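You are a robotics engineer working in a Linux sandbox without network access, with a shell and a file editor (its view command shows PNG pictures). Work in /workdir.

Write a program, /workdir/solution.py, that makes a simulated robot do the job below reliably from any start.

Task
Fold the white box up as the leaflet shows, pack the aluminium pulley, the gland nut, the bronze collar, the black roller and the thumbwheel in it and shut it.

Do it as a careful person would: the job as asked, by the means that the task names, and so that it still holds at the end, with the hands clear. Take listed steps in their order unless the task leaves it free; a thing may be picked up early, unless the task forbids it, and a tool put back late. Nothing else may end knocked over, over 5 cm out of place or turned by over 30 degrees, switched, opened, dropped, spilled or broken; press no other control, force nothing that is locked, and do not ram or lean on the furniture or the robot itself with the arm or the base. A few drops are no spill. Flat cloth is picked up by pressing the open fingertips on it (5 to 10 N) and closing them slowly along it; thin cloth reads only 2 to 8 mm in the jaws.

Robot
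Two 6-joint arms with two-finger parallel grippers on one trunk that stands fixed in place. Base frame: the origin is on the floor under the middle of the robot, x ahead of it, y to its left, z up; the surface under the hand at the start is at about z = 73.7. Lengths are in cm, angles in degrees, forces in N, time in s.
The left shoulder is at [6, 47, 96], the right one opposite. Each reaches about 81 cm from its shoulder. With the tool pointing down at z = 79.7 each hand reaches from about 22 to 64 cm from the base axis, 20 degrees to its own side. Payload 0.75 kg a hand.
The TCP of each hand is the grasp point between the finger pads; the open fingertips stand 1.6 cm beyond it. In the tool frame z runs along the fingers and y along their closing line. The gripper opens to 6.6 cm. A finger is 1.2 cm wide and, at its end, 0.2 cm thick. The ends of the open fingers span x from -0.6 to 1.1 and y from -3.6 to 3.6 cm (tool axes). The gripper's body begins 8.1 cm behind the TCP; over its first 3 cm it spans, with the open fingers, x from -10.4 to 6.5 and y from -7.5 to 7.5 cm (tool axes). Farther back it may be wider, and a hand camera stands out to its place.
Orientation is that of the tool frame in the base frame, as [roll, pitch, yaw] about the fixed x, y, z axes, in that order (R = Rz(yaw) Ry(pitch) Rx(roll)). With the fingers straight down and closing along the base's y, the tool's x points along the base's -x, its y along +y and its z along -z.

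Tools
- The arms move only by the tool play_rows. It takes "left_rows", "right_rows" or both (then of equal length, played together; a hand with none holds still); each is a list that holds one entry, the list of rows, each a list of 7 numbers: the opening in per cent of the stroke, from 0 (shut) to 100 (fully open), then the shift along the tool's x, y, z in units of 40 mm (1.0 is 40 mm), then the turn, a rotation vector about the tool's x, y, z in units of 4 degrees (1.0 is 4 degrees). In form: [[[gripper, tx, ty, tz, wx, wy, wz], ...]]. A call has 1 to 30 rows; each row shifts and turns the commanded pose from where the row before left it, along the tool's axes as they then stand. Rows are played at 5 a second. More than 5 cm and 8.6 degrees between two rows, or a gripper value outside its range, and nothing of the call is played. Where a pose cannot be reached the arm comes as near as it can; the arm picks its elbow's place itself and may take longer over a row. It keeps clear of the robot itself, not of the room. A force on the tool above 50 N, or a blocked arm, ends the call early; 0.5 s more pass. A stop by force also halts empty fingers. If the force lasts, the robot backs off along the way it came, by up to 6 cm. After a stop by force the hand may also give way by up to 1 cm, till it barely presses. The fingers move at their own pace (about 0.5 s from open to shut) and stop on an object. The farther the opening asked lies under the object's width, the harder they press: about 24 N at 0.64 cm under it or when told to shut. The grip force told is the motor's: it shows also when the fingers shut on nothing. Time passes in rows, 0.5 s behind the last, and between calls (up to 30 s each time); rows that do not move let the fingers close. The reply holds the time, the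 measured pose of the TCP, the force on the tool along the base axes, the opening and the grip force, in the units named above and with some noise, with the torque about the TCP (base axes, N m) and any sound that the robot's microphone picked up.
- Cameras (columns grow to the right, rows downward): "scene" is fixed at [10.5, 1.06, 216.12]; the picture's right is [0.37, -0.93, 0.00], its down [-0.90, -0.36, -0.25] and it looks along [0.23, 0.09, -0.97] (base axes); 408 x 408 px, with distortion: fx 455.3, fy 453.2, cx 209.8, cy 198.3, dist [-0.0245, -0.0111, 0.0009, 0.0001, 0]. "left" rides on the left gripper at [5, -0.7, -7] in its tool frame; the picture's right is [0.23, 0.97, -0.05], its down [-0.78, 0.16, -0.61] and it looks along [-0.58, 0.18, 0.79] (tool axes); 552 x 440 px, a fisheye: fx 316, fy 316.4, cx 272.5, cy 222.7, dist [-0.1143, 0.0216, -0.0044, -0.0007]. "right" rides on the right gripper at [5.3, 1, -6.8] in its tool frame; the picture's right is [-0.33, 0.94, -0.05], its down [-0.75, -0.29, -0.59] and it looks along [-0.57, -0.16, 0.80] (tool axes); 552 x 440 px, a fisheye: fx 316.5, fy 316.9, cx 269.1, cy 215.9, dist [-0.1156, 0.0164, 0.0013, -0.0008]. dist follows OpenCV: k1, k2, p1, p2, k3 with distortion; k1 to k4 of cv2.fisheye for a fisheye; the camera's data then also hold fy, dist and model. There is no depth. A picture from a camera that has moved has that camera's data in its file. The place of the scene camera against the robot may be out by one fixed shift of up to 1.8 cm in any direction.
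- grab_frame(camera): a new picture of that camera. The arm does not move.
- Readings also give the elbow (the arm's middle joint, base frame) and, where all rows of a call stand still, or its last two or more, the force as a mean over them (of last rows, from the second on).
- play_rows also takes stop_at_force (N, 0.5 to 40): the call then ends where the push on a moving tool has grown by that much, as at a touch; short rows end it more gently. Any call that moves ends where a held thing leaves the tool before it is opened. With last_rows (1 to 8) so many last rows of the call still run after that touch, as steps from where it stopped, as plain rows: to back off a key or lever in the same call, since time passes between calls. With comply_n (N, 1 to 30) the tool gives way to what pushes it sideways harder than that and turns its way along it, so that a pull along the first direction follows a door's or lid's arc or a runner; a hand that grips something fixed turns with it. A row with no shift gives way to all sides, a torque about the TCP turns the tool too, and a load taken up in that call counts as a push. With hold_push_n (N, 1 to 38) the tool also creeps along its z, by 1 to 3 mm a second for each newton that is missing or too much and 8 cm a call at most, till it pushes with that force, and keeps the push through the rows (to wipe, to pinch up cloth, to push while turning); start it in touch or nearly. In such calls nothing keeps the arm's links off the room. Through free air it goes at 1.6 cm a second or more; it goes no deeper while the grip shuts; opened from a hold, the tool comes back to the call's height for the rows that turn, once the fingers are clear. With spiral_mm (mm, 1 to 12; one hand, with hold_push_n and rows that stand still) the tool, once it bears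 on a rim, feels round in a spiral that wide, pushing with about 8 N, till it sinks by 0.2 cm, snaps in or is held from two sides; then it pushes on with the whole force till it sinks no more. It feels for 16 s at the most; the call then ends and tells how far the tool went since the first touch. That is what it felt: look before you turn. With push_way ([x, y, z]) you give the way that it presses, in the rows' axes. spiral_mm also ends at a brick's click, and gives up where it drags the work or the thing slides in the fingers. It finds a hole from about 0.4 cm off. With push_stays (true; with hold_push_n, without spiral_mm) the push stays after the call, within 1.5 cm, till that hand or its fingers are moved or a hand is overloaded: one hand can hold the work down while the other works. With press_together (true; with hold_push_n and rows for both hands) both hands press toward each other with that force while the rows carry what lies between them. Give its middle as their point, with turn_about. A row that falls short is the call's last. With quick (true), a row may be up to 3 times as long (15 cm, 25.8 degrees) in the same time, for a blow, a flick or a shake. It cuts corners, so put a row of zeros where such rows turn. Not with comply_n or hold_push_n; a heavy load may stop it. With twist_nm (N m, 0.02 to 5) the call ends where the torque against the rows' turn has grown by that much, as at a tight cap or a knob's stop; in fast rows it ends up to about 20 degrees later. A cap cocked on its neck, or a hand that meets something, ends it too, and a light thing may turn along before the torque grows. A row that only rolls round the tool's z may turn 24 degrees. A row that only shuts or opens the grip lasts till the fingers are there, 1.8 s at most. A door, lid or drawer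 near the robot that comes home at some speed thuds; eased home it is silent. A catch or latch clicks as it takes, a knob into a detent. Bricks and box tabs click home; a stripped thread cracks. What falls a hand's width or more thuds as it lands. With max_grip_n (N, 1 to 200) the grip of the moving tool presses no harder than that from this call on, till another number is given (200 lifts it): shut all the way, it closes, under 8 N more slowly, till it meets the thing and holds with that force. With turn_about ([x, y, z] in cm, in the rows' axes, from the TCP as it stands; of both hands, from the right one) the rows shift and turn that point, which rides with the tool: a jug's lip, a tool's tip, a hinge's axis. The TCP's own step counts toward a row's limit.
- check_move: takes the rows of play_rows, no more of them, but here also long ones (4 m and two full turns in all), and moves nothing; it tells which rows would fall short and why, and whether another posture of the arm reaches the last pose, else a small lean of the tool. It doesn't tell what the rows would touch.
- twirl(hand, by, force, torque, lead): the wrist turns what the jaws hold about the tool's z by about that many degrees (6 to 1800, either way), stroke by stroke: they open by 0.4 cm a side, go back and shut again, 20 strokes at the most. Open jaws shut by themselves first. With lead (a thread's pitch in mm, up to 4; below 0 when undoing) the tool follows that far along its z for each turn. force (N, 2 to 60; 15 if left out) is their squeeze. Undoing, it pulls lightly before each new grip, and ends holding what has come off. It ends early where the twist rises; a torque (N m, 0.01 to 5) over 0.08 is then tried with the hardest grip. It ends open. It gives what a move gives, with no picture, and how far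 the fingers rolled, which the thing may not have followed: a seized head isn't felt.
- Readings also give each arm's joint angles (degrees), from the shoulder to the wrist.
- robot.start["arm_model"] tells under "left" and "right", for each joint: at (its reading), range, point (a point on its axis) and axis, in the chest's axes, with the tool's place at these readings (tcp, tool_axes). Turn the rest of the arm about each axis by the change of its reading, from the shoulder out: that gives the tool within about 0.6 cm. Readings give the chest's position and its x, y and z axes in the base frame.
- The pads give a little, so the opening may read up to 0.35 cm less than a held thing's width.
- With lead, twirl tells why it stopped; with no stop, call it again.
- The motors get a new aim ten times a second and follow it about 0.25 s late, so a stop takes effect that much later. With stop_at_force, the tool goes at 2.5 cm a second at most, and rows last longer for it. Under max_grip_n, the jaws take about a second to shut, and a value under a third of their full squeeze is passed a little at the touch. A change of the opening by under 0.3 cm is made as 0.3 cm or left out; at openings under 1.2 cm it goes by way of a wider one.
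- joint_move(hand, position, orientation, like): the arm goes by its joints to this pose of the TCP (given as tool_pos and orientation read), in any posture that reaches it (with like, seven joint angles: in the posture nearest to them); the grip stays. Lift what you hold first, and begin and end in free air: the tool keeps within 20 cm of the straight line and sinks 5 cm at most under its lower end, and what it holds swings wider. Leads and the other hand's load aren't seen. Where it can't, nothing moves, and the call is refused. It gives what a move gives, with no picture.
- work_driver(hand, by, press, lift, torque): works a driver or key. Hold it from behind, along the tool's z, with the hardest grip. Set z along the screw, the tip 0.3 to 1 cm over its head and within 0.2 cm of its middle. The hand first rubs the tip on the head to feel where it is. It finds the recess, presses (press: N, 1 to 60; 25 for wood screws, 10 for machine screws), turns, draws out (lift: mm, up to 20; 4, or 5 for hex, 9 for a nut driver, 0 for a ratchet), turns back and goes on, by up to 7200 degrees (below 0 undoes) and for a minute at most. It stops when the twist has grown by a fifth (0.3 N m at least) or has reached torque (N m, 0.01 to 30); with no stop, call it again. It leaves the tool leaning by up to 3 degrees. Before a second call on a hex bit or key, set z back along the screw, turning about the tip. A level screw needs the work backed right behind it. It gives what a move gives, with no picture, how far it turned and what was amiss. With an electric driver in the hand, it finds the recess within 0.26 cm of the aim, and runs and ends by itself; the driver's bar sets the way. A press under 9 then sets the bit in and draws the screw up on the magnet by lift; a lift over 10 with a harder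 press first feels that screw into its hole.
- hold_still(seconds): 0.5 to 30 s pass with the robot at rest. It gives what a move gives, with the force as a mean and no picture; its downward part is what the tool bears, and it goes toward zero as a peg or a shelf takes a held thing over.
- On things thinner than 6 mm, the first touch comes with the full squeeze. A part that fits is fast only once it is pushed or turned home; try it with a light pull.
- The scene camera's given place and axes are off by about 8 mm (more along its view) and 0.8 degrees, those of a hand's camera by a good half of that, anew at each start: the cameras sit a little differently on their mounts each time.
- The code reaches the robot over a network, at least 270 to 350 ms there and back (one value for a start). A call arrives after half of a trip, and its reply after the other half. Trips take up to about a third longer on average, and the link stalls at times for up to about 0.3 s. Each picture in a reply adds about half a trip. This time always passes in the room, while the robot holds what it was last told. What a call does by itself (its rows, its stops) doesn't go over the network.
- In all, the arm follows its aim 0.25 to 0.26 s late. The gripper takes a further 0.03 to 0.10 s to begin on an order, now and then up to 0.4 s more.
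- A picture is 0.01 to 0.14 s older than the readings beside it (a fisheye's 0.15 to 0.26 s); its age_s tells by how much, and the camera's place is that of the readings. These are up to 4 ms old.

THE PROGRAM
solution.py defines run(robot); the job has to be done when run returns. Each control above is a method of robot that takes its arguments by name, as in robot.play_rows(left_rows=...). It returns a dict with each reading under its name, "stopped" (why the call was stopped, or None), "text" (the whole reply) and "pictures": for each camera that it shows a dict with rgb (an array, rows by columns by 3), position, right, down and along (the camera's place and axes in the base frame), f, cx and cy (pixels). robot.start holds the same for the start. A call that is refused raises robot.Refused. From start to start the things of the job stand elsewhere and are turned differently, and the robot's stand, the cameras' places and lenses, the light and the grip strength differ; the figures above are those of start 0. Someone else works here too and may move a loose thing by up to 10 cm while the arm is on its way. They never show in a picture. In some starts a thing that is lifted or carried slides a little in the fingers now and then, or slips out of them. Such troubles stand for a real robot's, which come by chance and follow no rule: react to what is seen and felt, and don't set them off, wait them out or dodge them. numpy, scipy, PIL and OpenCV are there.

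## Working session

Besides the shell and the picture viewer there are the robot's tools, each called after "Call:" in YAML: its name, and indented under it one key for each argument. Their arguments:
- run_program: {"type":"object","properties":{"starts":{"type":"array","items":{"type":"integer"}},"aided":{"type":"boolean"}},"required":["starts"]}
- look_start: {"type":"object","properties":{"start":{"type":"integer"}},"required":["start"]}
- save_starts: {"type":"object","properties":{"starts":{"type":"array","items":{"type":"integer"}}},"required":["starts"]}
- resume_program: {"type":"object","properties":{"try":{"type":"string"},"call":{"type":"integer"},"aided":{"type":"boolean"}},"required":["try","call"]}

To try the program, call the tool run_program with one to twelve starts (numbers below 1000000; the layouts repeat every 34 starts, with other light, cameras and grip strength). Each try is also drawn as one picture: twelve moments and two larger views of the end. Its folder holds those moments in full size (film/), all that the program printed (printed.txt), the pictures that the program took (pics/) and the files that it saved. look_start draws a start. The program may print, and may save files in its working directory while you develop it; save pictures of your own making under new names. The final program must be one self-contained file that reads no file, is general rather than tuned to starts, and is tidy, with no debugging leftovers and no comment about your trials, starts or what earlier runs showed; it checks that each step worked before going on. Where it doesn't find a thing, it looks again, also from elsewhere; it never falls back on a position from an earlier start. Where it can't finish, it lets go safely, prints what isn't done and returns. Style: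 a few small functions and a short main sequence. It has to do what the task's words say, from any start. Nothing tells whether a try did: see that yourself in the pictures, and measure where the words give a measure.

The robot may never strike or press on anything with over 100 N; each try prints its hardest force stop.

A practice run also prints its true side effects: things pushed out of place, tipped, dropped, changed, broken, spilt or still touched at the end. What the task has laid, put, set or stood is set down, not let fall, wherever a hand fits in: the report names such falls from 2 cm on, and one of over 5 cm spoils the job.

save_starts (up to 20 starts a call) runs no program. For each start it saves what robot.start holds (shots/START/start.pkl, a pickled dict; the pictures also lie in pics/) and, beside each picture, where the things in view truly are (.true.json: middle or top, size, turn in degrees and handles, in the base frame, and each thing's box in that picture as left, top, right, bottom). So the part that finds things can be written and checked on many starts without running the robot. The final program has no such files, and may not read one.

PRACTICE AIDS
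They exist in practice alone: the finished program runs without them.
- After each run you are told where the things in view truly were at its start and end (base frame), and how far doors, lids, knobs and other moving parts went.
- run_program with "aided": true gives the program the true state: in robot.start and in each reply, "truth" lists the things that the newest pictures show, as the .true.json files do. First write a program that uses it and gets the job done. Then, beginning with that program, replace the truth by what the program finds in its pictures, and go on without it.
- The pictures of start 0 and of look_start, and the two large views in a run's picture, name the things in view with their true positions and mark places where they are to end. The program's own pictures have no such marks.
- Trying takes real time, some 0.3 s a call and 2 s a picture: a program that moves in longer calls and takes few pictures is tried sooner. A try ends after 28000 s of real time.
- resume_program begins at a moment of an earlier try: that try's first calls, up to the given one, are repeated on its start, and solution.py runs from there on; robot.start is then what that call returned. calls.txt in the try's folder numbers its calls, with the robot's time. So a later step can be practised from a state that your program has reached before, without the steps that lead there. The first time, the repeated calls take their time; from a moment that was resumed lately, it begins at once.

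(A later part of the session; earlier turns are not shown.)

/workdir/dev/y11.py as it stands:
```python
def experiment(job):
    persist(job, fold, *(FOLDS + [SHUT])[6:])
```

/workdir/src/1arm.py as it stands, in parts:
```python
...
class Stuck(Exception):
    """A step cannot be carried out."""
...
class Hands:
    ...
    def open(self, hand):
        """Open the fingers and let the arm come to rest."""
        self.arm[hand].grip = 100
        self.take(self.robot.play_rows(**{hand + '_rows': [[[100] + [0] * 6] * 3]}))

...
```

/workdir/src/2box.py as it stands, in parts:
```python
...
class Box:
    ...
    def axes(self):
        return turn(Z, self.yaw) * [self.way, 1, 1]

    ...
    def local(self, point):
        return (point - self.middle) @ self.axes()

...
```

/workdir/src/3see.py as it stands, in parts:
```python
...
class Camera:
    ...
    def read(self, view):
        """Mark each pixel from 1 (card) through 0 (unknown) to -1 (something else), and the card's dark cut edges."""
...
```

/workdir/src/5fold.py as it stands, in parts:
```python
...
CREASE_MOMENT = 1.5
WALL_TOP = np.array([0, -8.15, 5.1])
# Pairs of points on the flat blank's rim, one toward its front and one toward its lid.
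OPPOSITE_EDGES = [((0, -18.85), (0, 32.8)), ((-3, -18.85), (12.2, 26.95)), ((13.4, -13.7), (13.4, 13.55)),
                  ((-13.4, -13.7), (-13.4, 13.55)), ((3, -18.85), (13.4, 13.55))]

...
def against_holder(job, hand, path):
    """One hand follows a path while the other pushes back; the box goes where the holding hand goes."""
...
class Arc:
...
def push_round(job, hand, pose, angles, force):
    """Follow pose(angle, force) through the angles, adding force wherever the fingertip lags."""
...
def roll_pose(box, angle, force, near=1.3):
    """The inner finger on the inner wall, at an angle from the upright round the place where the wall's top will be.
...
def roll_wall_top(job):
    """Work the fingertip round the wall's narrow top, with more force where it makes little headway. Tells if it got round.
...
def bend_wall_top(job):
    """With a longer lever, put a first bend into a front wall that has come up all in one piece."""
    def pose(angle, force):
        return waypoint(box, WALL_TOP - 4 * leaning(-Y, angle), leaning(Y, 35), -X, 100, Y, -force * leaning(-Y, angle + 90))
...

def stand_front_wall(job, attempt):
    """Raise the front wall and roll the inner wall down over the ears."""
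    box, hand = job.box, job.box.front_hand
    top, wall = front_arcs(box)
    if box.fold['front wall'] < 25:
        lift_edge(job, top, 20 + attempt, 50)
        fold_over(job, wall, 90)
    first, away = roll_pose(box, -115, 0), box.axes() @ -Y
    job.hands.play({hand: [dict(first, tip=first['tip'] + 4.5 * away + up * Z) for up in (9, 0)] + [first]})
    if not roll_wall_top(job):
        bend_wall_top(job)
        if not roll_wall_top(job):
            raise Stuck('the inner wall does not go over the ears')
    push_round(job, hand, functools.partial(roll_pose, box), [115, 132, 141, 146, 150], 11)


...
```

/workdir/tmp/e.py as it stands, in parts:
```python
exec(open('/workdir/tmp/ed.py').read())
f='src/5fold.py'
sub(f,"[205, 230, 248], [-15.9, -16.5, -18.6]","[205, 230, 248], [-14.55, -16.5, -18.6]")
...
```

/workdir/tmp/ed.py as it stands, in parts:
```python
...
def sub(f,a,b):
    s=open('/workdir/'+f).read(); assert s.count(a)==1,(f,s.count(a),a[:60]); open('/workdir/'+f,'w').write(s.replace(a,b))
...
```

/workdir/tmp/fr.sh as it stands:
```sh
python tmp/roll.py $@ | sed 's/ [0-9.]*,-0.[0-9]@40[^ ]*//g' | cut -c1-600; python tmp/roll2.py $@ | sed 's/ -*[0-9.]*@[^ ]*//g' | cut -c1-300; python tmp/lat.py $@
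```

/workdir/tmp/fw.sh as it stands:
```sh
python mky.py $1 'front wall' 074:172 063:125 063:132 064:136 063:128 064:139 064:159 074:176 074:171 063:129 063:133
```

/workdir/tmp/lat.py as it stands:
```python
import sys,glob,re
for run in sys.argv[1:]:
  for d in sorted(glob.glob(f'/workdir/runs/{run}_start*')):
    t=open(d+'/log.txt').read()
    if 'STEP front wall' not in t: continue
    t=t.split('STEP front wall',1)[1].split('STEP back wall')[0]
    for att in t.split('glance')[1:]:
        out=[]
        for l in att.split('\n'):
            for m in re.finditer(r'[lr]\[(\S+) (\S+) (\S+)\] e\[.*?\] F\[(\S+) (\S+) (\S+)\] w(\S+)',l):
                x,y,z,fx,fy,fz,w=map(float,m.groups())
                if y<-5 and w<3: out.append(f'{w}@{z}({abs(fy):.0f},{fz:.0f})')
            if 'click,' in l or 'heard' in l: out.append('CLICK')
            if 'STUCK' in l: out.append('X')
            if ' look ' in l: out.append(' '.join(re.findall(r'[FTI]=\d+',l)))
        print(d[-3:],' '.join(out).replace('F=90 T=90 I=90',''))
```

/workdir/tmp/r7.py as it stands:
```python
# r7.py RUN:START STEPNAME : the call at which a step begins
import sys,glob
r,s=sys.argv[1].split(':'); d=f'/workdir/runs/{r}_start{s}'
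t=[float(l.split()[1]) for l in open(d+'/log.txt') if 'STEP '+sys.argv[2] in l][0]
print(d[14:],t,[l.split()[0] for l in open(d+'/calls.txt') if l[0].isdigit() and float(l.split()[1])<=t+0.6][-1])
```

```bash
cd /workdir && cat tmp/roll.py; ls tmp/*.py | tr '\n' ' '; cat dev/devlog.py | head -90
```

```text
import sys,glob,pickle,numpy as np
def load(p):
    f=open(p,'rb'); R=[]
    while True:
        try: R.append(pickle.load(f))
        except EOFError: return R
for run in sys.argv[1:]:
  for d in sorted(glob.glob(f'/workdir/runs/{run}_start*')):
    L=open(d+'/log.txt').read().split('\n')
    ts=[float(l.split()[1]) for l in L if 'STEP front wall' in l]
    if not ts: continue
    g=[l for l in load(d+'/looks.pkl') if l['kind']=='glance' and float(l['t'])>ts[0]][0]
    b=g['state']['box']; c,s=np.cos(b['yaw']),np.sin(b['yaw']); A=np.array([[c,-s,0],[s,c,0],[0,0,1]])*[b['way'],1,1]
    h=b['front_hand']; out=[]; on=0
    for r in load(d+'/rec.pkl'):
        if r['t']<float(g['t']): continue
        a=r[h]; tip,R=a['pose']; push=a['push']@A
        if abs(a['w']-3.65)<0.3 and push[2]<0:
            on=1
            p=(tip+1.8*R[:,1]*np.sign(R[:,1]@A[:,1])-b['middle'])@A-[0,-8.15,5.1]
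            tr=r['truth']
            if p[2]>-1: out.append(f"{p[1]:.2f},{p[2]:.1f}@{np.linalg.norm(push):.0f}"+(f"({tr['T']:.0f},{tr['I']:.0f})" if 'T' in tr else ''))
        elif on and a['w']<2.5: break
    print(d[-12:].replace('_start',':'),' '.join(out))
tmp/L.py tmp/a1.py tmp/att.py tmp/blob.py tmp/d1.py tmp/e.py tmp/e1.py tmp/e2.py tmp/ed.py tmp/ends.py tmp/ends2.py tmp/fin.py tmp/g1.py tmp/g2.py tmp/g3.py tmp/geom.py tmp/id.py tmp/id2.py tmp/k.py tmp/lat.py tmp/p.py tmp/p1.py tmp/p2.py tmp/p3.py tmp/p4.py tmp/p5.py tmp/p6.py tmp/q1.py tmp/q2.py tmp/q3.py tmp/q4.py tmp/q5.py tmp/q6.py tmp/q7.py tmp/q8.py tmp/r1.py tmp/r10.py tmp/r11.py tmp/r12.py tmp/r13.py tmp/r2.py tmp/r3.py tmp/r4.py tmp/r5.py tmp/r6.py tmp/r7.py tmp/r8.py tmp/r9.py tmp/rec.py tmp/roll.py tmp/roll2.py tmp/s1.py tmp/s2.py tmp/s3.py tmp/s4.py tmp/s5.py tmp/s6.py tmp/s7.py tmp/s8.py tmp/survey.py tmp/t.py tmp/t2.py tmp/t3.py tmp/t4.py tmp/t5.py tmp/t6.py tmp/t7.py tmp/top.py tmp/wid.py 
import pickle
np.set_printoptions(precision=2, suppress=True, linewidth=220)
SHORT = {'left side': 'Ls', 'right side': 'Rs', 'left front ear': 'Lfe', 'right front ear': 'Rfe', 'left back ear': 'Lbe', 'right back ear': 'Rbe', 'front wall': 'F', 'wall top': 'T', 'inner wall': 'I', 'back wall': 'B', 'lid': 'Lid', 'left lid wing': 'Lw', 'right lid wing': 'Rw', 'lid flap': 'Fl'}
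TRUTH = {}
NCALL = [0]
def log(*a):
    with open('log.txt', 'a') as f: print(*a, file=f)
DEV = {}
PIV = {'Ls': (-10.15, 0), 'Rs': (10.15, 0), 'F': (0, -8.15), 'B': (0, 8.15)}
def truth(reply):
    P, yaws, b = [], [], None
    for t in reply.get('truth') or []:
        n = t['name']
        if n == 'white box': b = t; P.append((0, 0, *t['centre'][:2])); yaws.append(t['yaw'])
        elif n[10:] in SHORT:
            k = SHORT[n[10:]]; TRUTH[k] = t['now']
            if k in PIV: P.append((*PIV[k], *t['pivot'][:2]))
            if k == 'Lid' and abs(TRUTH.get('B', 0)) < 2: P.append((0, 13.26, *t['pivot'][:2]))
            if k == 'Fl' and abs(TRUTH.get('B', 0)) + abs(TRUTH.get('Lid', 0)) < 2: P.append((0, 28.58, *t['pivot'][:2]))
        elif 'white' not in n: DEV[n] = t
    if b:
        P = np.array(P); u = (P[:, 0] + 1j * P[:, 1]) * np.exp(1j * np.radians(b['yaw'])); v = P[:, 2] + 1j * P[:, 3]
        d = np.angle(np.sum(np.conj(u - u.mean()) * (v - v.mean())) + 33); c = v.mean() - u.mean() * np.exp(1j * d)
        TRUTH['box'] = (round(float(c.real), 1), round(float(c.imag), 1), b['centre'][2], round(float(b['yaw'] + np.degrees(d)), 1), b['tilt'])
    return ' '.join(f'{k}={v}' if k == 'box' else f'{k}={round(v)}' for k, v in TRUTH.items() )
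LAST = ['']
ORIGIN = np.zeros(3)
def vec(v, d=2): return '[' + ' '.join(f'{x:.{d}f}' for x in v) + ']'
def dev_reply(H, r):
    DEV['H'] = H
    extra = [l[:130] for l in r['text'].split('\n') if not l.startswith(('left_', 'right_', 'chest', 'time_s', 'left joints', 'right joints'))]
    extra += [f'{k}={r[k]}' for k in r if k not in ('text','truth','stopped','pictures','time_s','arm_model') and not k.startswith(('left', 'right', 'chest'))]
    extra = [e for e in extra if e.strip() and 'stops so far' not in e]
    t = truth(r); parts = []
    for h, a in H.arm.items():
        p = a.pose()[0]
        if np.linalg.norm(p - getattr(a, 'shown', 0)) > 0.15:
            parts.append(f"{h[0]}{vec((p-DEV['box'].middle)@DEV['box'].axes() if 'box' in DEV else p,1)} e{vec(p-a.goal[0])} F{vec(a.force,0)} w{a.width:.1f}"); a.shown = p; a.shown_goal = a.goal
    if not DEV.get('quiet') or extra or r['stopped']: log(f"{r['time_s']:.0f}", *parts, ' '.join(w for w in t.replace(', ', ',').split() if w not in LAST[0].replace(', ', ',').split()), r['stopped'] or '', *extra); LAST[0] = t
    with open('rec.pkl', 'ab') as f:
        pickle.dump(dict(t=r['time_s'], truth=dict(TRUTH), **{h: dict(q=a.q, cmd=a.command, aim=a.aim, lean=a.lean.copy(), push=a.push, pose=a.pose(), goal=a.goal, F=a.force, M=r[h + '_wrist_torque'], w=a.width, gf=r[h + '_grip_force']) for h, a in H.arm.items()}), f)
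def dev_way(hand, to, ways, cost):
    if cost(ways[0]) >= 6 and DEV.get('dry'):
        c = [cost(w) for w in ways]; log('   way', hand, vec(DEV['H'].arm[hand].goal[0], 0), vec(to['tip'], 0), f'{c[0]:.0f} -> #{np.argmin(c)} {min(c):.0f}')
```

```bash
cd /workdir && python tmp/roll.py 063 064 066 | cut -c1-230; grep -n -A22 '^def roll_wall_top' bak/src_073/5fold.py; grep -n -A12 '^def roll_pose' bak/src_073/5fold.py
```

```text
063:124 0.21,1.4@4 0.45,1.3@6 0.54,1.2@7 0.68,1.1@9 0.76,1.0@12 0.79,0.9@16 0.97,0.7@19 1.18,0.3@22 0.93,-0.4@22
063:125 0.14,1.3@4 0.27,1.2@6 0.36,1.2@8 0.40,1.2@10 0.46,1.1@13 0.49,1.1@16 0.53,1.0@18 0.58,1.0@22 0.63,0.9@26 0.69,0.8@28 0.87,0.4@30 0.73,-0.3@34
063:126 0.11,1.4@4 0.35,1.4@5 0.45,1.3@6 0.53,1.2@8 0.65,1.2@11 0.67,1.1@14 0.76,1.0@17 0.91,0.9@21 1.09,0.6@27 0.92,-0.2@29 0.92,-0.7@29
063:127 0.19,1.5@4 0.62,1.5@6 0.78,1.4@7 0.95,1.2@9 1.03,1.1@13 1.19,0.9@16 1.27,0.7@21 1.08,-0.1@26 1.10,-0.5@26
063:128 0.24,1.5@4 0.66,1.4@6 0.85,1.3@7 1.02,1.1@10 1.08,1.0@13 1.25,0.8@17 1.34,0.5@18 1.06,-0.3@22 1.18,-0.8@22
063:129 0.08,1.4@4 0.13,1.2@6 0.20,1.1@8 0.26,1.1@10 0.28,1.1@12 0.29,1.1@15 0.34,1.0@17 0.35,1.0@20 0.11,1.5@4 0.48,1.4@6 0.77,1.3@7 1.05,1.1@8 1.18,0.9@11 1.17,0.6@15 0.85,-0.0@18
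063:131 0.20,1.4@4 0.44,1.3@6 0.52,1.3@8 0.62,1.2@11 0.71,1.1@14 0.85,0.9@18 1.03,0.7@22 1.23,0.1@25 0.91,-0.3@26
063:132 0.12,1.3@4 0.38,1.3@6 0.45,1.2@6 0.54,1.2@8 0.62,1.1@11 0.65,1.1@14 0.68,1.0@17 0.74,0.9@21 0.81,0.9@24 1.02,0.6@29 0.91,-0.2@32 0.91,-0.6@32
063:133 -0.03,1.5@4 0.13,1.3@6 0.15,1.2@8 0.14,1.1@10 0.16,1.1@12 0.17,1.1@14 0.16,1.0@17 0.05,1.6@4 0.33,1.3@6 0.52,1.2@7 0.67,1.0@7 0.81,0.9@10 0.92,0.7@14 1.03,0.4@18 0.96,-0.2@18
063:134 0.03,1.4@4 0.21,1.4@5 0.35,1.3@7 0.47,1.2@10 0.58,1.1@13 0.69,1.0@17 0.85,0.7@21 0.88,0.1@24 0.77,-0.4@26
063:135 0.28,1.4@4 0.58,1.2@6 0.71,1.1@7 0.85,1.1@10 0.90,1.0@13 0.99,0.9@16 1.13,0.6@21 1.18,0.1@22 1.17,-0.1@22 0.95,-0.4@22
064:136 0.09,1.4@4 0.24,1.3@6 0.38,1.3@7 0.48,1.2@10 0.51,1.2@13 0.61,1.1@16 0.74,0.9@20 0.83,0.8@25 0.72,0.2@30 0.72,-0.2@32 0.82,-0.4@32
064:137 0.23,1.4@4 0.49,1.3@6 0.64,1.2@6 0.76,1.1@9 0.86,1.0@12 0.92,0.9@16 1.08,0.6@20 1.19,0.4@22 1.09,-0.1@22 1.00,-0.5@22
064:138 0.16,1.5@4 0.41,1.4@6 0.53,1.3@6 0.63,1.2@9 0.71,1.2@12 0.77,1.0@15 0.84,0.9@19 0.96,0.7@23 0.94,0.1@29
064:139 0.29,1.5@4 0.62,1.4@6 0.79,1.3@7 0.93,1.1@10 1.01,1.0@13 1.12,0.9@17 1.30,0.6@22 1.08,-0.2@22 1.04,-0.2@22 1.02,-0.3@25 1.03,-0.6@29
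064:140 0.20,1.4@4 0.56,1.3@6 0.72,1.2@7 0.86,1.1@9 0.92,1.0@13 1.07,0.8@16 1.28,0.4@22 1.01,-0.3@22 1.14,-0.9@22
064:141 0.25,1.4@4 0.60,1.3@6 0.82,1.2@7 0.93,1.1@7 1.04,0.9@10 1.21,0.7@14 1.31,0.5@15 1.34,0.2@18 1.07,-0.4@18
064:142 0.30,1.5@4 0.61,1.3@6 0.79,1.2@7 0.93,1.0@10 1.12,0.9@13 1.25,0.6@15 1.33,0.4@15 1.22,-0.3@18
064:143 0.21,1.4@4 0.47,1.3@6 0.58,1.3@6 0.70,1.2@8 0.79,1.1@11 0.88,1.0@15 0.99,0.9@19 1.23,0.5@23 1.01,-0.3@26 1.07,-0.9@25
064:144 0.13,1.4@4 0.36,1.3@5 0.53,1.2@8 0.63,1.1@11 0.74,1.1@14 0.88,0.9@18 1.06,0.6@19 1.21,0.2@22 1.10,-0.5@22
064:145 0.17,1.3@4 0.33,1.2@6 0.46,1.1@8 0.52,1.1@11 0.59,1.0@14 0.70,0.9@17 0.84,0.7@21 1.06,0.3@24 1.00,-0.4@26
064:159 0.15,1.4@4 0.25,1.3@6 0.22,1.1@8 0.22,1.0@11 0.15,0.9@13 0.11,0.8@15 -0.15,0.4@18 0.16,1.6@4 0.70,1.4@6 1.12,1.2@7 1.40,0.9@8 1.44,0.8@8 1.44,0.6@12 1.30,0.1@15 1.06,-0.2@15
064:164 0.22,1.6@4 0.42,1.5@6 0.59,1.3@8 0.69,1.2@11 0.80,1.1@15 0.83,1.0@18 0.92,0.8@22 1.07,0.3@28 0.80,-0.6@29
066:146 0.23,1.5@4 0.54,1.3@6 0.77,1.2@6 0.92,1.1@9 1.06,0.9@13 1.25,0.6@17 1.28,0.4@18 1.04,-0.2@18
066:147 0.13,1.4@4 0.40,1.3@6 0.56,1.2@6 0.68,1.1@9 0.74,1.0@12 0.81,0.9@15 1.00,0.6@19 1.13,0.2@22 0.93,-0.6@22
066:148 0.15,1.5@4 0.39,1.4@6 0.52,1.3@7 0.67,1.2@9 0.73,1.1@12 0.82,1.0@16 0.90,0.9@19 1.04,0.3@24 0.82,-0.5@25
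066:149 0.46,1.5@4 0.86,1.3@6 1.08,1.1@7 1.22,1.0@8 1.38,0.8@11 1.43,0.5@15 1.23,-0.2@18
066:150 0.32,1.5@4 0.57,1.3@6 0.69,1.3@7 0.80,1.2@9 0.90,1.0@12 0.99,0.9@16 1.17,0.6@20 1.21,0.2@22 1.05,-0.5@22
066:151 0.37,1.4@4 0.56,1.3@6 0.68,1.2@9 0.79,1.1@12 0.91,1.0@15 1.03,0.9@19 1.24,0.3@24 1.07,-0.3@26 1.19,-0.6@26
066:152 0.23,1.4@4 0.49,1.2@6 0.61,1.2@6 0.68,1.1@9 0.73,1.0@12 0.79,0.9@15 0.87,0.8@19 1.15,0.3@23 0.92,-0.6@26
066:153 0.26,1.5@4 0.55,1.4@6 0.69,1.3@7 0.83,1.1@9 0.93,1.0@12 1.04,0.9@16 1.24,0.5@21 1.04,-0.3@22
066:154 0.24,1.4@4 0.53,1.2@6 0.66,1.1@7 0.74,1.0@10 0.82,0.9@13 0.97,0.7@17 1.14,0.4@18 1.02,-0.0@18
066:155 0.13,1.5@4 0.40,1.4@6 0.51,1.4@6 0.58,1.3@9 0.65,1.3@11 0.78,1.2@14 0.88,1.0@18 0.94,0.9@22 1.09,0.5@27 0.86,-0.2@29 0.93,-0.5@29
066:156 0.30,1.4@4 0.53,1.3@6 0.61,1.3@7 0.75,1.2@9 0.83,1.1@12 0.91,1.0@16 1.04,0.8@19 1.16,0.2@25 1.00,-0.4@25
066:157 0.18,1.4@4 0.43,1.3@6 0.56,1.3@6 0.63,1.2@9 0.70,1.1@11 0.77,1.1@14 0.91,0.9@18 1.08,0.7@22 1.21,0.3@25 1.13,-0.4@26
197:def roll_wall_top(job):
198-    """Work the fingertip round the wall's narrow top, with more force where it makes little headway. Tells if it got round."""
199-    box, hand = job.box, job.box.front_hand
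200-    push_round(job, hand, functools.partial(roll_pose, box), [-115, 0], 5)
201-    force, angle = 8, -90
202-    for _ in range(18):
203-        tip, R = job.hands.arm[hand].pose()
204-        _, y, z = box.local(tip + 1.8 * R[:, 1] * np.sign(R[:, 1] @ box.axes() @ Y)) - WALL_TOP
205-        before, angle = angle, np.degrees(np.arctan2(y, z))
206-        too_straight = angle < np.interp(force, [12, 15, 34], [-90, 12, 35])
207-        if too_straight or angle > (90 if force < 20 else 105):
208-            break
209-        force = min(force + 3.5 * (angle - before < 10), 34)
210-        against_holder(job, hand, [roll_pose(box, angle + 8, force)])
211-    return angle > 86
212-
213-
214-def bend_wall_top(job):
215-    """With a longer lever, put a first bend into a front wall that has come up all in one piece."""
216-    def pose(angle, force):
217-        return waypoint(box, WALL_TOP - 4 * leaning(-Y, angle), leaning(Y, 35), -X, 100, Y, -force * leaning(-Y, angle + 90))
218-    box, hand = job.box, job.box.front_hand
219-    against_holder(job, hand, [roll_pose(box, -70, 0), pose(-40, 0), pose(-10, 0)])
177:def roll_pose(box, angle, force):
178-    """The inner finger on the inner wall, at an angle from the upright round the place where the wall's top will be."""
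179-    radius = np.interp(angle, [-115, -90, -65, -35, 0, 105, 132, 152], [6.6, 3.9, 2.3, 1.5, 1.3, 1.3, 2.85, 4.85])
180-    way = np.interp(angle, [-115, -65, 0, 56, 73, 132, 152], [35, 75, 105, 153, 188, 202, 220])
181-    z = leaning(Y, np.interp(angle, [90, 150], [35, 0]))
182-    push = -force * leaning(-Y, way)
183-    push[1] = min(push[1], 4.5 + 0.15 * push[2])
184-    return waypoint(box, WALL_TOP - radius * leaning(-Y, angle), z, -X, 55, finger=Y, push=push)
185-
186-
187-def latch_pose(box, z, grip, force=0.0, down=0.0):
188-    """The fingers astride the double wall."""
189-    return waypoint(box, [0, -7.8, z], -Z, -X, grip, push=-force * Y - down * Z)
```

```bash
cd /workdir && python tmp/roll.py 074 075 076 077 078 079 080 081 082 083 084 085 086 087 088 2>&1 | cut -c1-420
```

```text
074:171 0.13,1.4@4(9,11) 0.23,1.0@6(13,11) 0.22,1.0@8(14,11) 0.23,0.9@10(16,11) 0.19,0.8@13(16,11) 0.14,0.6@15(15,11) 0.13,0.6@18(15,11) 0.13,0.6@20(15,11) 0.34,1.5@4(32,12) 0.79,1.2@6(34,12) 1.12,1.0@7(44,14) 1.27,0.8@8(51,16) 1.41,0.5@12(63,19) 1.41,0.3@11(69,19) 1.46,0.1@15(79,19) 1.15,-0.2@18(94,20)
074:172 0.13,1.4@4(5,34) 0.61,1.3@6(6,36) 0.80,1.2@7(10,44) 0.93,1.1@10(13,51) 1.03,0.9@13(16,57) 1.06,0.8@18(18,61) 1.13,0.6@22(22,68) 0.97,0.2@26(22,95) 0.84,-0.0@25(22,115) 0.69,-0.0@26(22,118) 0.64,-0.0@29(21,117) 0.58,-0.0@32(21,117) 0.59,-0.0@34(21,117) 0.57,-0.0@34(21,117) 0.57,-0.0@34(21,117) 0.57,-0.0@34(21,117) 0.57,-0.0@34(21,118) 0.57,-0.0@34(21,118) 0.56,-0.0@34(21,118)
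074:176 0.22,1.4@4(5,23) 0.52,1.3@6(10,32) 0.68,1.2@7(14,37) 0.78,1.1@10(16,41) 0.94,0.9@13(22,44) 1.12,0.7@17(33,44) 1.24,0.4@18(45,44) 1.12,-0.2@18(75,41)
075:172 0.31,1.4@4(6,34) 0.74,1.2@6(10,43) 0.89,1.1@7(13,48) 0.94,0.9@10(16,54) 1.02,0.8@14(18,58) 1.09,0.7@18(22,60) 1.16,0.5@22(31,60) 0.86,-0.1@26(66,60) 0.77,-0.0@26(67,54) 0.74,-0.1@29(69,54) 0.73,-0.1@32(70,54) 0.70,-0.1@36(70,54) 0.64,-0.2@40(71,54) 0.65,-0.2@40(72,54) 0.68,-0.2@40(74,54)
076:125 0.13,1.2@4(5,27) 0.27,1.2@6(9,32) 0.32,1.1@7(11,36) 0.34,1.1@10(12,37) 0.39,1.1@12(14,40) 0.46,1.0@15(15,41) 0.51,1.0@18(17,44) 0.49,0.9@22(18,45) 0.51,0.9@25(20,46) 0.55,0.9@28(22,46) 0.61,0.8@32(27,46) 0.77,0.4@34(54,46) 0.58,-0.1@40(81,44) 0.61,-0.3@40(88,50)
077:136 0.10,1.3@4(5,19) 0.28,1.2@6(9,24) 0.38,1.2@8(12,28) 0.46,1.1@10(14,30) 0.55,1.0@13(16,34) 0.57,1.0@17(18,34) 0.61,1.0@20(20,35) 0.68,0.9@23(24,35) 0.74,0.8@27(29,35) 0.78,0.7@32(36,35) 0.63,-0.0@38(75,35) 0.77,-0.4@40(88,40)
078:136 0.10,1.3@4(5,21) 0.29,1.2@5(9,27) 0.41,1.2@8(12,31) 0.50,1.1@10(14,34) 0.60,1.0@14(16,37) 0.64,1.0@17(21,38) 0.73,0.9@21(26,38) 0.86,0.7@25(36,38) 0.84,0.4@28(54,38) 0.68,-0.1@29(75,37) 0.73,-0.2@29(82,37)
079:172 0.36,1.4@4(6,34) 0.83,1.3@6(9,42) 0.98,1.1@7(12,48) 1.10,1.0@10(16,56) 1.20,0.8@14(19,62) 1.22,0.7@18(21,67) 1.20,0.4@22(22,82) 0.83,-0.0@25(22,115) 0.66,-0.0@26(20,115) 0.61,-0.0@29(20,115) 0.62,-0.0@32(20,115) 0.58,-0.0@36(20,116) 0.52,-0.1@40(20,117) 0.52,-0.1@40(20,117) 0.52,-0.1@40(20,117) 0.52,-0.1@40(20,118) 0.50,-0.1@40(20,118) 0.50,-0.1@40(20,118) 0.51,-0.1@40(20,119)
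080:172 0.53,1.3@4(7,36) 0.80,1.1@7(12,46) 0.87,1.0@8(14,50) 0.91,1.0@10(16,53) 1.00,0.8@14(18,58) 1.01,0.8@18(20,59) 1.14,0.6@22(29,60) 0.72,-0.0@26(62,61) 0.65,0.0@26(65,56) 0.60,-0.0@29(66,54) 0.56,-0.0@32(66,54) 0.53,-0.0@36(67,53) 0.46,-0.0@40(68,51) 0.44,-0.1@40(69,51) 0.41,-0.1@40(69,51) 0.41,-0.1@40(70,50) 0.39,-0.1@40(71,50) 0.43,-0.1@40(72,50) 0.43,-0.1@40(72,50)
081:136 -0.01,0.9@4(6,20) 0.04,1.0@4(8,21) 0.12,1.0@4(8,22) 0.10,1.0@4(8,22) 0.06,1.0@4(7,22) 0.04,1.1@4(6,22) 0.20,1.2@5(8,24) 0.28,1.1@7(11,27) 0.34,1.1@9(12,29) 0.38,1.1@12(13,31) 0.43,1.0@14(15,33) 0.49,1.0@17(17,35) 0.56,0.9@21(22,35) 0.70,0.8@25(30,35) 0.89,0.5@28(47,35) 0.98,0.0@32(68,35) 0.75,-0.4@32(88,40)
082:172 0.17,1.3@4(6,32) 0.55,1.2@6(8,36) 0.70,1.1@7(12,42) 0.81,1.0@10(14,48) 0.87,0.9@13(17,51) 0.87,0.9@17(18,53) 0.94,0.8@20(20,56) 0.96,0.7@24(23,58) 1.05,0.5@29(33,58) 0.82,-0.1@32(70,57) 0.59,-0.0@32(71,48) 0.55,-0.1@36(72,48) 0.53,-0.0@39(72,48) 0.50,-0.0@40(73,48) 0.49,-0.0@40(73,48) 0.48,-0.1@40(73,48) 0.45,-0.1@40(74,46) 0.44,-0.1@40(75,46) 0.43,-0.1@40(75,46)
083:136 0.11,1.3@4(5,21) 0.38,1.2@6(11,28) 0.42,1.1@6(12,31) 0.45,1.1@9(13,32) 0.53,1.1@11(15,35) 0.58,1.0@14(17,37) 0.58,1.0@17(18,38) 0.67,0.9@20(23,38) 0.73,0.8@24(27,38) 0.79,0.7@29(33,38) 0.66,0.0@34(72,38) 0.66,-0.1@36(77,38) 0.72,-0.4@36(86,40)
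084:125 -0.27,0.7@4(4,25) -0.27,0.7@5(4,25) -0.27,0.7@5(4,25) -0.28,0.7@5(4,25) 0.21,1.4@4(5,38) 0.48,1.2@6(10,49) 0.62,1.0@7(13,56) 0.71,0.9@10(16,63) 0.77,0.7@13(19,71) 0.90,0.4@18(32,72) 0.98,0.1@18(49,72) 0.71,-0.5@18(81,66)
085:172 0.18,1.2@4(5,33) 0.54,1.2@6(7,36) 0.70,1.1@7(11,42) 0.76,1.0@10(13,47) 0.82,0.9@13(15,50) 0.86,0.9@16(16,54) 0.90,0.8@20(18,56) 0.94,0.7@24(21,58) 0.97,0.7@29(25,58) 1.05,0.4@32(40,59) 0.85,-0.1@32(72,55) 0.80,-0.1@32(74,52) 0.76,-0.1@36(74,52) 0.73,-0.2@40(76,52) 0.77,-0.3@40(80,53)
086:136 -0.02,1.2@4(4,19) 0.06,1.2@5(6,20) 0.14,1.1@7(8,22) 0.18,1.1@9(9,24) 0.23,1.1@11(10,26) 0.23,1.1@13(11,27) 0.27,1.0@16(13,29) 0.27,1.0@19(13,30) 0.27,1.4@4(10,32) 0.63,1.3@6(11,35) 0.84,1.2@7(15,42) 0.98,1.0@7(19,48) 1.11,0.8@11(22,55) 1.20,0.6@15(28,62) 1.29,0.3@15(38,63) 1.32,0.1@15(46,63) 1.23,-0.3@18(60,66)
087:125 -0.28,0.7@4(4,26) -0.29,0.7@4(4,26) -0.14,1.1@4(4,26) -0.06,1.2@4(4,26) 0.10,1.2@5(8,29) 0.16,1.1@7(11,33) 0.21,1.1@9(12,34) 0.26,1.1@11(13,37) 0.33,1.0@14(15,39) 0.33,1.0@17(15,40) 0.36,1.0@19(16,41) 0.42,0.9@22(20,44) 0.46,0.9@27(23,44) 0.46,0.8@30(25,44) 0.50,0.8@31(28,44) 0.72,0.5@33(47,44) 0.60,-0.2@40(90,41)
Traceback (most recent call last):
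  File "/workdir/tmp/roll.py", line 12, in <module>
    g=[l for l in load(d+'/looks.pkl') if l['kind']=='glance' and float(l['t'])>ts[0]][0]
                  ~~~~^^^^^^^^^^^^^^^^
  File "/workdir/tmp/roll.py", line 3, in load
    f=open(p,'rb'); R=[]
FileNotFoundError: [Errno 2] No such file or directory: '/workdir/runs/088_start121/looks.pkl'
```

```bash
cd /workdir && cat tmp/ed.py && cat > tmp/e1.py <<'E'
from ed import *
import re
p='/workdir/src/5fold.py'; s=open(p).read()
a=s.index('def roll_wall_top'); b=s.index('def stand_front_wall')
s=s[:a]+'''def roll_wall_top(job, height):
    """Work the fingertip from a height round the wall's narrow top, with more force where it makes little headway.

    Tells whether that height gave it enough of a lever.
    """
    box, hand = job.box, job.box.front_hand
    force, angle, near = 8, -90, max(1.2, height - 0.15)
    against_holder(job, hand, [roll_pose(box, 0, 2, height)] * 2 + [roll_pose(box, 12, 6, near)])
    for _ in range(18):
        tip, R = job.hands.arm[hand].pose()
        _, y, z = box.local(tip + 1.8 * R[:, 1] * np.sign(R[:, 1] @ box.axes() @ Y)) - WALL_TOP
        before, angle = angle, np.degrees(np.arctan2(y, z))
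        if angle < np.interp(force, [8, 12, 18, 40], [-5, 11, 19, 35]):
            return False
        if angle > 105:
            break
        force = min(force + 3.5 * (angle - before < 10), 40)
        against_holder(job, hand, [roll_pose(box, angle + 8, force, near)])
    return True


'''+s[b:]
open(p,'w').write(s)
sub('src/5fold.py','''    if not roll_wall_top(job):
        bend_wall_top(job)
        if not roll_wall_top(job):
            raise Stuck('the inner wall does not go over the ears')
''','''    push_round(job, hand, functools.partial(roll_pose, box, near=ROLL_HEIGHTS[0]), [-115, 0], 5)
    if not any(roll_wall_top(job, height) for height in ROLL_HEIGHTS):
        raise Stuck('the inner wall does not go over the ears')
''')
sub('src/5fold.py','''WALL_TOP = np.array([0, -8.15, 5.1])
''','''WALL_TOP = np.array([0, -8.15, 5.1])
# The lowest of these that works is used, since with a long lever the inner wall gives way before the wall's top bends.
ROLL_HEIGHTS = (1.07, 1.33, 1.58, 1.85, 2.2, 2.6)
''')
E
cd tmp && python e1.py && cd .. && bash tmp/fw.sh dev/y11.py
```

```text
import re
def sub(f,a,b):
    s=open('/workdir/'+f).read(); assert s.count(a)==1,(f,s.count(a),a[:60]); open('/workdir/'+f,'w').write(s.replace(a,b))
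def redef(f,name,new):
    s=open('/workdir/'+f).read(); m=re.search(r'^( *)(def|class) '+name+r'\b.*?\n(?=\n*(?:\Z|(?!\1 ) *\S))',s,re.M|re.S); assert m,name
    open('/workdir/'+f,'w').write(s[:m.start()]+(new.strip('\n')+'\n' if new else '')+(s[m.end():] if new else s[m.end():].lstrip('\n')))
```

Call:
resume_program:
  try: "063_start125"
  call: 318
  aided: true

```text
start 125: the program ran to its end; ended at 763 s after 60 calls; force stops 0; side effects: none; picture: runs/095_start125/film.png
truly, at the start (base frame, cm): white box middle [38.5, -10.9, 73.3], turned 44.0 degrees; aluminium pulley middle [53.2, -46.7, 74.1], turned -54.0 degrees; white box inside top [38.4, -10.8, 73.5], turned 44.0 degrees; gland nut middle [22.7, 31.5, 74.1], turned 167.0 degrees; bronze collar middle [46.3, -36.1, 74.2], turned 9.0 degrees; black roller middle [57.1, -34.9, 74.1], turned 37.0 degrees; thumbwheel middle [42.7, 21.6, 74.0], turned -33.0 degrees; white box left front ear middle [36.8, -27.4, 73.3], turned to -0.0 degrees (shut 90.0, open 0.0); white box lid middle [24.0, 4.2, 73.3], turned to -0.0 degrees (shut 90.0, open 0.0); white box left side middle [29.3, -19.7, 73.3], turned to 0.0 degrees (shut 90.0, open 0.0); white box back wall middle [31.1, -3.2, 73.3], turned to -0.0 degrees (shut 90.0, open 0.0); white box right lid wing middle [32.1, 12.5, 73.3], turned to 0.0 degrees (shut 90.0, open 0.0); white box right back ear middle [40.2, 5.6, 73.3], turned to 0.0 degrees (shut 90.0, open 0.0); white box wall top middle [48.0, -20.7, 73.3], turned to -0.0 degrees (shut 90.0, open 0.0); white box lid flap middle [17.2, 11.2, 73.3], turned to 0.0 degrees (shut 90.0, open 0.0); white box front wall middle [45.9, -18.6, 73.3], turned to -0.0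 degrees (shut 90.0, open 0.0)
truly, at the end (base frame, cm): white box middle [35.9, -3.4, 73.3], turned 10.0 degrees; aluminium pulley middle [53.2, -46.7, 74.1], turned -54.0 degrees; white box inside top [35.9, -3.2, 73.5], turned 10.0 degrees; gland nut middle [43.8, 54.4, 74.1], turned -79.0 degrees; bronze collar middle [46.3, -36.1, 74.2], turned 9.0 degrees; black roller middle [57.1, -34.9, 74.1], turned 37.0 degrees; thumbwheel middle [62.0, 30.7, 74.0], turned -15.0 degrees; white box lid flap middle [30.9, 26.9, 73.3], turned to 0.0 degrees (shut 90.0, open 0.0); white box lid middle [32.5, 17.2, 73.3], turned to 0.0 degrees (shut 90.0, open 0.0); white box wall top middle [37.2, -11.1, 78.4], turned to 89.8 degrees (shut 90.0, open 0.0); white box right lid wing middle [43.9, 19.5, 73.3], turned to 0.2 degrees (shut 90.0, open 0.0); white box left lid wing middle [20.9, 15.6, 73.3], turned to 0.1 degrees (shut 90.0, open 0.0); white box front wall middle [37.3, -11.5, 75.9], turned to 89.4 degrees (shut 90.0, open 0.0)
truly, parts that move: white box left front ear turns from 90 (shut) to 0 (open) degrees: -0 at the start, -0 to 90.1 on the way, 89.6 at the end; white box lid turns from 90 (shut) to 0 (open) degrees: -0 at the start, -0 to -0 on the way, 0 at the end; white box left side turns from 90 (shut) to 0 (open) degrees: 0 at the start, 0 to 90 on the way, 90 at the end; white box back wall turns from 90 (shut) to 0 (open) degrees: -0 at the start, -0 to 0.8 on the way, -0 at the end; white box right lid wing turns from 90 (shut) to 0 (open) degrees: 0 at the start, 0 to 0.2 on the way, 0.2 at the end; white box right back ear turns from 90 (shut) to 0 (open) degrees: 0 at the start, 0 to 85.4 on the way, 85.3 at the end; white box wall top turns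 from 90 (shut) to 0 (open) degrees: -0 at the start, -0.2 to 97.4 on the way, 89.8 at the end; white box lid flap turns from 90 (shut) to 0 (open) degrees: 0 at the start, 0 to 0 on the way, 0 at the end
```

Call:
resume_program:
  try: "074_start171"
  call: 279
  aided: true

```text
start 171: the program ran to its end; ended at 699 s after 69 calls; force stops 0; side effects: none; picture: runs/096_start171/film.png
truly, at the start (base frame, cm): white box middle [33.2, -3.9, 74.5], turned -13.0 degrees; aluminium pulley middle [40.1, -33.7, 75.3], turned -158.0 degrees; white box inside top [33.2, -3.7, 74.7], turned -13.0 degrees; gland nut middle [49.2, -28.3, 75.3], turned -8.0 degrees; bronze collar middle [55.6, 10.9, 75.4], turned -72.0 degrees; black roller middle [58.1, 31.0, 75.3], turned -152.0 degrees; thumbwheel middle [54.0, -35.7, 75.2], turned 60.0 degrees; white box right front ear middle [43.1, -17.3, 74.5], turned to -0.0 degrees (shut 90.0, open 0.0); white box inner wall middle [29.4, -19.9, 74.5], turned to -0.0 degrees (shut 90.0, open 0.0); white box wall top middle [30.0, -17.1, 74.5], turned to -0.0 degrees (shut 90.0, open 0.0); white box front wall middle [30.7, -14.3, 74.5], turned to -0.0 degrees (shut 90.0, open 0.0); white box right side middle [45.6, -6.8, 74.5], turned to 0.0 degrees (shut 90.0, open 0.0); white box left back ear middle [23.3, 9.5, 74.5], turned to 0.0 degrees (shut 90.0, open 0.0); white box back wall middle [35.7, 6.6, 74.5], turned to -0.0 degrees (shut 90.0, open 0.0); white box left side middle [20.8, -0.9, 74.5], turned to 0.0 degrees (shut 90.0, open 0.0); white box left lid wing middle [26.8, 19.5, 74.5], turned to 0.0 degrees (shut 90.0, open 0.0)
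truly, at the end (base frame, cm): white box middle [35.7, -2.3, 74.5], turned 3.0 degrees; aluminium pulley middle [40.1, -33.7, 75.3], turned -158.0 degrees; white box inside top [35.7, -2.1, 74.7], turned 3.0 degrees; gland nut middle [49.2, -28.3, 75.3], turned -8.0 degrees; bronze collar middle [63.5, 36.8, 75.4], turned -47.0 degrees; black roller middle [57.7, 42.7, 75.3], turned -140.0 degrees; thumbwheel middle [54.0, -35.7, 75.2], turned 60.0 degrees; white box lid flap middle [34.2, 28.3, 74.5], turned to 0.0 degrees (shut 90.0, open 0.0); white box left lid wing middle [23.0, 18.4, 74.5], turned to 0.1 degrees (shut 90.0, open 0.0); white box lid middle [34.7, 18.6, 74.5], turned to -0.0 degrees (shut 90.0, open 0.0); white box wall top middle [36.0, -10.2, 79.6], turned to 91.3 degrees (shut 90.0, open 0.0); white box right lid wing middle [46.3, 19.5, 74.5], turned to 0.2 degrees (shut 90.0, open 0.0); white box front wall middle [36.1, -10.5, 77.1], turned to 89.4 degrees (shut 90.0, open 0.0); white box inner wall middle [36.0, -9.8, 77.1], turned to 87.9 degrees (shut 90.0, open 0.0)
truly, parts that move: white box right front ear turns from 90 (shut) to 0 (open) degrees: -0 at the start, -0 to 108.5 on the way, 89.6 at the end; white box inner wall turns from 90 (shut) to 0 (open) degrees: -0 at the start, -0 to 109.9 on the way, 87.9 at the end; white box wall top turns from 90 (shut) to 0 (open) degrees: -0 at the start, -0.1 to 97.9 on the way, 91.3 at the end; white box front wall turns from 90 (shut) to 0 (open) degrees: -0 at the start, -0 to 91.2 on the way, 89.4 at the end; white box right side turns from 90 (shut) to 0 (open) degrees: 0 at the start, 0 to 90.3 on the way, 90.3 at the end; white box left back ear turns from 90 (shut) to 0 (open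) degrees: 0 at the start, 0 to 85.3 on the way, 85.2 at the end; white box back wall turns from 90 (shut) to 0 (open) degrees: -0 at the start, -0.3 to 0.1 on the way, 0 at the end; white box left side turns from 90 (shut) to 0 (open) degrees: 0 at the start, 0 to 90.3 on the way, 90.3 at the end
```

Call:
resume_program:
  try: "074_start172"
  call: 301
  aided: true

```text
start 172: the program ran to its end; ended at 714 s after 55 calls; force stops 0; side effects: none; picture: runs/097_start172/film.png
truly, at the start (base frame, cm): white box middle [43.5, -9.0, 73.6], turned 3.0 degrees; aluminium pulley middle [35.1, 35.2, 74.3], turned -86.0 degrees; white box inside top [43.5, -8.8, 73.7], turned 3.0 degrees; gland nut middle [46.6, -33.7, 74.3], turned 94.0 degrees; bronze collar middle [60.1, 27.3, 74.4], turned 71.0 degrees; black roller middle [39.0, -37.5, 74.3], turned 106.0 degrees; thumbwheel middle [32.3, -27.4, 74.3], turned 126.0 degrees; white box left back ear middle [30.2, 0.9, 73.6], turned to 0.0 degrees (shut 90.0, open 0.0); white box left lid wing middle [30.6, 11.5, 73.6], turned to 0.0 degrees (shut 90.0, open 0.0); white box back wall middle [42.9, 1.7, 73.6], turned to -0.0 degrees (shut 90.0, open 0.0); white box lid middle [42.3, 11.9, 73.6], turned to 0.0 degrees (shut 90.0, open 0.0); white box left side middle [30.8, -9.7, 73.6], turned to 0.0 degrees (shut 90.0, open 0.0); white box inner wall middle [44.5, -25.4, 73.6], turned to -0.0 degrees (shut 90.0, open 0.0); white box wall top middle [44.3, -22.6, 73.6], turned to -0.0 degrees (shut 90.0, open 0.0); white box lid flap middle [41.7, 21.6, 73.6], turned to 0.0 degrees (shut 90.0, open 0.0); white box front wall middle [44.1, -19.7, 73.6], turned to -0.0 degrees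 (shut 90.0, open 0.0)
truly, at the end (base frame, cm): white box middle [35.8, -4.5, 73.6], turned 11.0 degrees; aluminium pulley middle [53.3, 44.7, 74.3], turned -37.0 degrees; white box inside top [35.8, -4.3, 73.7], turned 11.0 degrees; gland nut middle [46.1, -41.6, 74.3], turned 37.0 degrees; bronze collar middle [60.1, 27.3, 74.4], turned 71.0 degrees; black roller middle [39.0, -37.5, 74.3], turned 106.0 degrees; thumbwheel middle [34.0, -43.6, 74.3], turned 83.0 degrees; white box lid flap middle [29.7, 25.6, 73.6], turned to 0.0 degrees (shut 90.0, open 0.0); white box wall top middle [37.3, -12.1, 78.7], turned to 89.5 degrees (shut 90.0, open 0.0); white box lid middle [31.6, 16.1, 73.6], turned to -0.0 degrees (shut 90.0, open 0.0); white box right lid wing middle [43.0, 18.7, 73.6], turned to 0.2 degrees (shut 90.0, open 0.0); white box front wall middle [37.4, -12.5, 76.1], turned to 89.4 degrees (shut 90.0, open 0.0); white box left lid wing middle [20.1, 14.1, 73.6], turned to 0.1 degrees (shut 90.0, open 0.0); white box inner wall middle [37.3, -11.8, 76.2], turned to 89.7 degrees (shut 90.0, open 0.0)
truly, parts that move: white box left back ear turns from 90 (shut) to 0 (open) degrees: 0 at the start, 0 to 84.7 on the way, 84.6 at the end; white box left lid wing turns from 90 (shut) to 0 (open) degrees: 0 at the start, 0 to 0.1 on the way, 0.1 at the end; white box back wall turns from 90 (shut) to 0 (open) degrees: -0 at the start, -0 to 0.1 on the way, -0 at the end; white box lid turns from 90 (shut) to 0 (open) degrees: 0 at the start, -0.1 to 0 on the way, -0 at the end; white box left side turns from 90 (shut) to 0 (open) degrees: 0 at the start, 0 to 90 on the way, 90 at the end; white box inner wall turns from 90 (shut) to 0 (open) degrees: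 -0 at the start, -0 to 110 on the way, 89.7 at the end; white box wall top turns from 90 (shut) to 0 (open) degrees: -0 at the start, -0.1 to 97.8 on the way, 89.5 at the end; white box lid flap turns from 90 (shut) to 0 (open) degrees: 0 at the start, 0 to 0 on the way, 0 at the end
```

```bash
cd /workdir && bash tmp/fr.sh 095 096 097 2>&1 | cut -c1-600; grep STUCK runs/09[567]*/log.txt; python tmp/r7.py 063:133 'front wall';  python tmp/r7.py 063:129 'front wall'
```

```text
095:125 -0.26,0.7@4(4,26) -0.26,0.7@5(4,26) -0.25,0.7@5(4,26) 0.16,1.3@5(7,29) 0.24,1.3@6(8,31) 0.32,1.2@8(10,35) 0.37,1.2@10(12,38) 0.42,1.1@12(13,40) 0.46,1.1@15(15,43) 0.50,1.0@19(17,46) 0.52,1.0@22(18,48) 0.55,0.9@25(19,48) 0.60,0.9@29(23,48) 0.68,0.8@32(28,48) 0.66,-0.1@35(76,47)
096:171 0.11,1.1@4(9,11) 0.15,1.0@5(10,11) 0.08,0.8@6(11,11) 0.10,0.7@8(11,11) 0.09,0.7@10(11,11) 0.10,0.7@12(11,11) 0.09,0.6@15(12,11) 0.08,0.6@17(12,11) 0.21,1.1@5(10,11) 0.23,1.0@6(14,11) 0.23,0.9@8(15,11) 0.22,0.8@11(17,11) 0.13,0.6@13(14,11) 0.14,0.6@16(14,11) 0.09,0.6@18(14,11) 0.28,1.2@5(11,11) 0.35,1.0@6(16,12) 0.40,1.0@9(19,13) 0.40,1.0@11(19,13) 0.45,1.0@14(21,14) 0.55,0.9@17(24,15) 0.56,0.9@21(26,15) 0.61,0.8@24(29,15) 0.65,0.8@28(33,15) 0.67,0.8@31(36,15) 0.70,0.7@35(42,15) 0.77,-0.1@38(96,15)
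097:172 0.13,1.2@4(5,32) 0.46,1.2@5(7,33) 0.56,1.1@7(10,38) 0.67,1.0@9(12,43) 0.72,1.0@12(14,47) 0.75,0.9@16(15,49) 0.80,0.9@19(17,53) 0.81,0.8@22(18,55) 0.88,0.8@26(21,56) 0.96,0.6@31(31,56) 0.87,-0.2@36(75,54) 0.87,-0.7@36(98,54)
095:125 w1.9(87,78) w1.6(79,90) w1.4(74,98) w0.8(70,110) w1.5(71,109) w1.5(78,102) w1.5(81,100) w1.4(82,99)
096:171 w0.8(70,110) w1.5(71,109) w1.6(79,101) w1.5(80,100) w1.5(80,100)
097:172 w0.8(70,110) w1.5(71,109) w1.5(81,100) w1.4(81,99) w1.4(83,98)
125 1.9@1.6(19,-9) 1.6@1.7(22,-10) 0.8@1.7(30,-10) 1.5@1.6(26,-5) 1.5@1.4(19,16) CLICK 1.4@0.9(6,13) 0.0@9.1(1,-5) 0.0@31.0(3,3) 
171 0.8@1.5(16,-6) 1.5@1.5(22,-5) 1.6@1.1(13,8) 1.5@0.8(16,8) CLICK 1.5@0.6(9,8) 0.0@8.9(0,-6) 0.0@29.6(2,3) 
172 0.8@1.6(16,-8) 1.5@1.6(24,-7) CLICK 1.4@1.0(8,15) 0.0@9.0(0,-6) 0.0@30.6(3,3) 
063_start133 674.0 331
063_start129 629.0 305
```

```bash
cd /workdir && cat > tmp/e1.py <<'E'
from ed import *
sub('src/5fold.py','''force, near)])
    return True
''','''force, near)])
    return angle > 60
''')
E
cd tmp && python e1.py && cd .. && bash tmp/fw.sh dev/y11.py
```

```text
(no output)
```

Call:
resume_program:
  try: "063_start133"
  call: 331
  aided: true

```text
start 133: the program ran to its end; ended at 809 s after 81 calls; force stops 0; side effects: none; picture: runs/098_start133/film.png
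truly, at the start (base frame, cm): white box middle [45.8, -13.9, 74.4], turned -155.0 degrees; aluminium pulley middle [61.9, -45.5, 75.1], turned -70.0 degrees; white box inside top [45.9, -14.1, 74.5], turned -155.0 degrees; gland nut middle [36.1, 15.5, 75.1], turned 136.0 degrees; bronze collar middle [33.7, -41.3, 75.2], turned -22.0 degrees; black roller middle [43.6, 13.7, 75.1], turned 175.0 degrees; thumbwheel middle [37.7, -47.1, 75.1], turned -9.0 degrees; white box right lid wing middle [44.3, -38.1, 74.4], turned to 0.0 degrees (shut 90.0, open 0.0); white box right back ear middle [38.9, -29.0, 74.4], turned to 0.0 degrees (shut 90.0, open 0.0); white box lid middle [54.8, -32.9, 74.4], turned to 0.0 degrees (shut 90.0, open 0.0); white box lid flap middle [58.9, -41.7, 74.4], turned to 0.0 degrees (shut 90.0, open 0.0); white box inner wall middle [38.8, 1.0, 74.4], turned to 0.0 degrees (shut 90.0, open 0.0); white box right front ear middle [29.8, -9.6, 74.4], turned to -0.0 degrees (shut 90.0, open 0.0); white box wall top middle [40.0, -1.6, 74.4], turned to -0.0 degrees (shut 90.0, open 0.0); white box back wall middle [50.4, -23.6, 74.4], turned to -0.0 degrees (shut 90.0, open 0.0); white box front wall middle [41.3, -4.2, 74.4], turned to -0.0 degrees (shut 90.0, open 0.0)
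truly, at the end (base frame, cm): white box middle [35.6, 1.2, 74.4], turned -178.0 degrees; aluminium pulley middle [63.9, -55.4, 75.1], turned -21.0 degrees; white box inside top [35.6, 1.0, 74.5], turned -178.0 degrees; gland nut middle [45.5, 34.6, 75.1], turned 164.0 degrees; bronze collar middle [34.0, -59.7, 75.2], turned -54.0 degrees; black roller middle [53.3, 30.7, 75.1], turned -162.0 degrees; thumbwheel middle [37.7, -47.1, 75.1], turned -9.0 degrees; white box lid flap middle [36.7, -29.5, 74.4], turned to 0.2 degrees (shut 90.0, open 0.0); white box right lid wing middle [24.7, -20.5, 74.4], turned to 0.1 degrees (shut 90.0, open 0.0); white box lid middle [36.4, -19.8, 74.4], turned to -0.1 degrees (shut 90.0, open 0.0); white box left lid wing middle [48.0, -19.7, 74.4], turned to 0.1 degrees (shut 90.0, open 0.0); white box wall top middle [35.3, 9.0, 79.5], turned to 90.8 degrees (shut 90.0, open 0.0)
truly, parts that move: white box right lid wing turns from 90 (shut) to 0 (open) degrees: 0 at the start, 0 to 0.1 on the way, 0.1 at the end; white box right back ear turns from 90 (shut) to 0 (open) degrees: 0 at the start, -78.8 to 159.6 on the way, 85.4 at the end; white box lid turns from 90 (shut) to 0 (open) degrees: 0 at the start, -0.1 to 1.9 on the way, -0.1 at the end; white box lid flap turns from 90 (shut) to 0 (open) degrees: 0 at the start, 0 to 0.2 on the way, 0.2 at the end; white box inner wall turns from 90 (shut) to 0 (open) degrees: 0 at the start, 0 to 110.1 on the way, 88.4 at the end; white box right front ear turns from 90 (shut) to 0 (open) degrees: -0 at the start, -78.8 to 159.2 on the way, 89.6 at the end; white box wall top turns from 90 (shut) to 0 (open) degrees: -0 at the start, -0.2 to 97.9 on the way, 90.8 at the end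; white box back wall turns from 90 (shut) to 0 (open) degrees: -0 at the start, -2.2 to 0.3 on the way, 0.1 at the end
```

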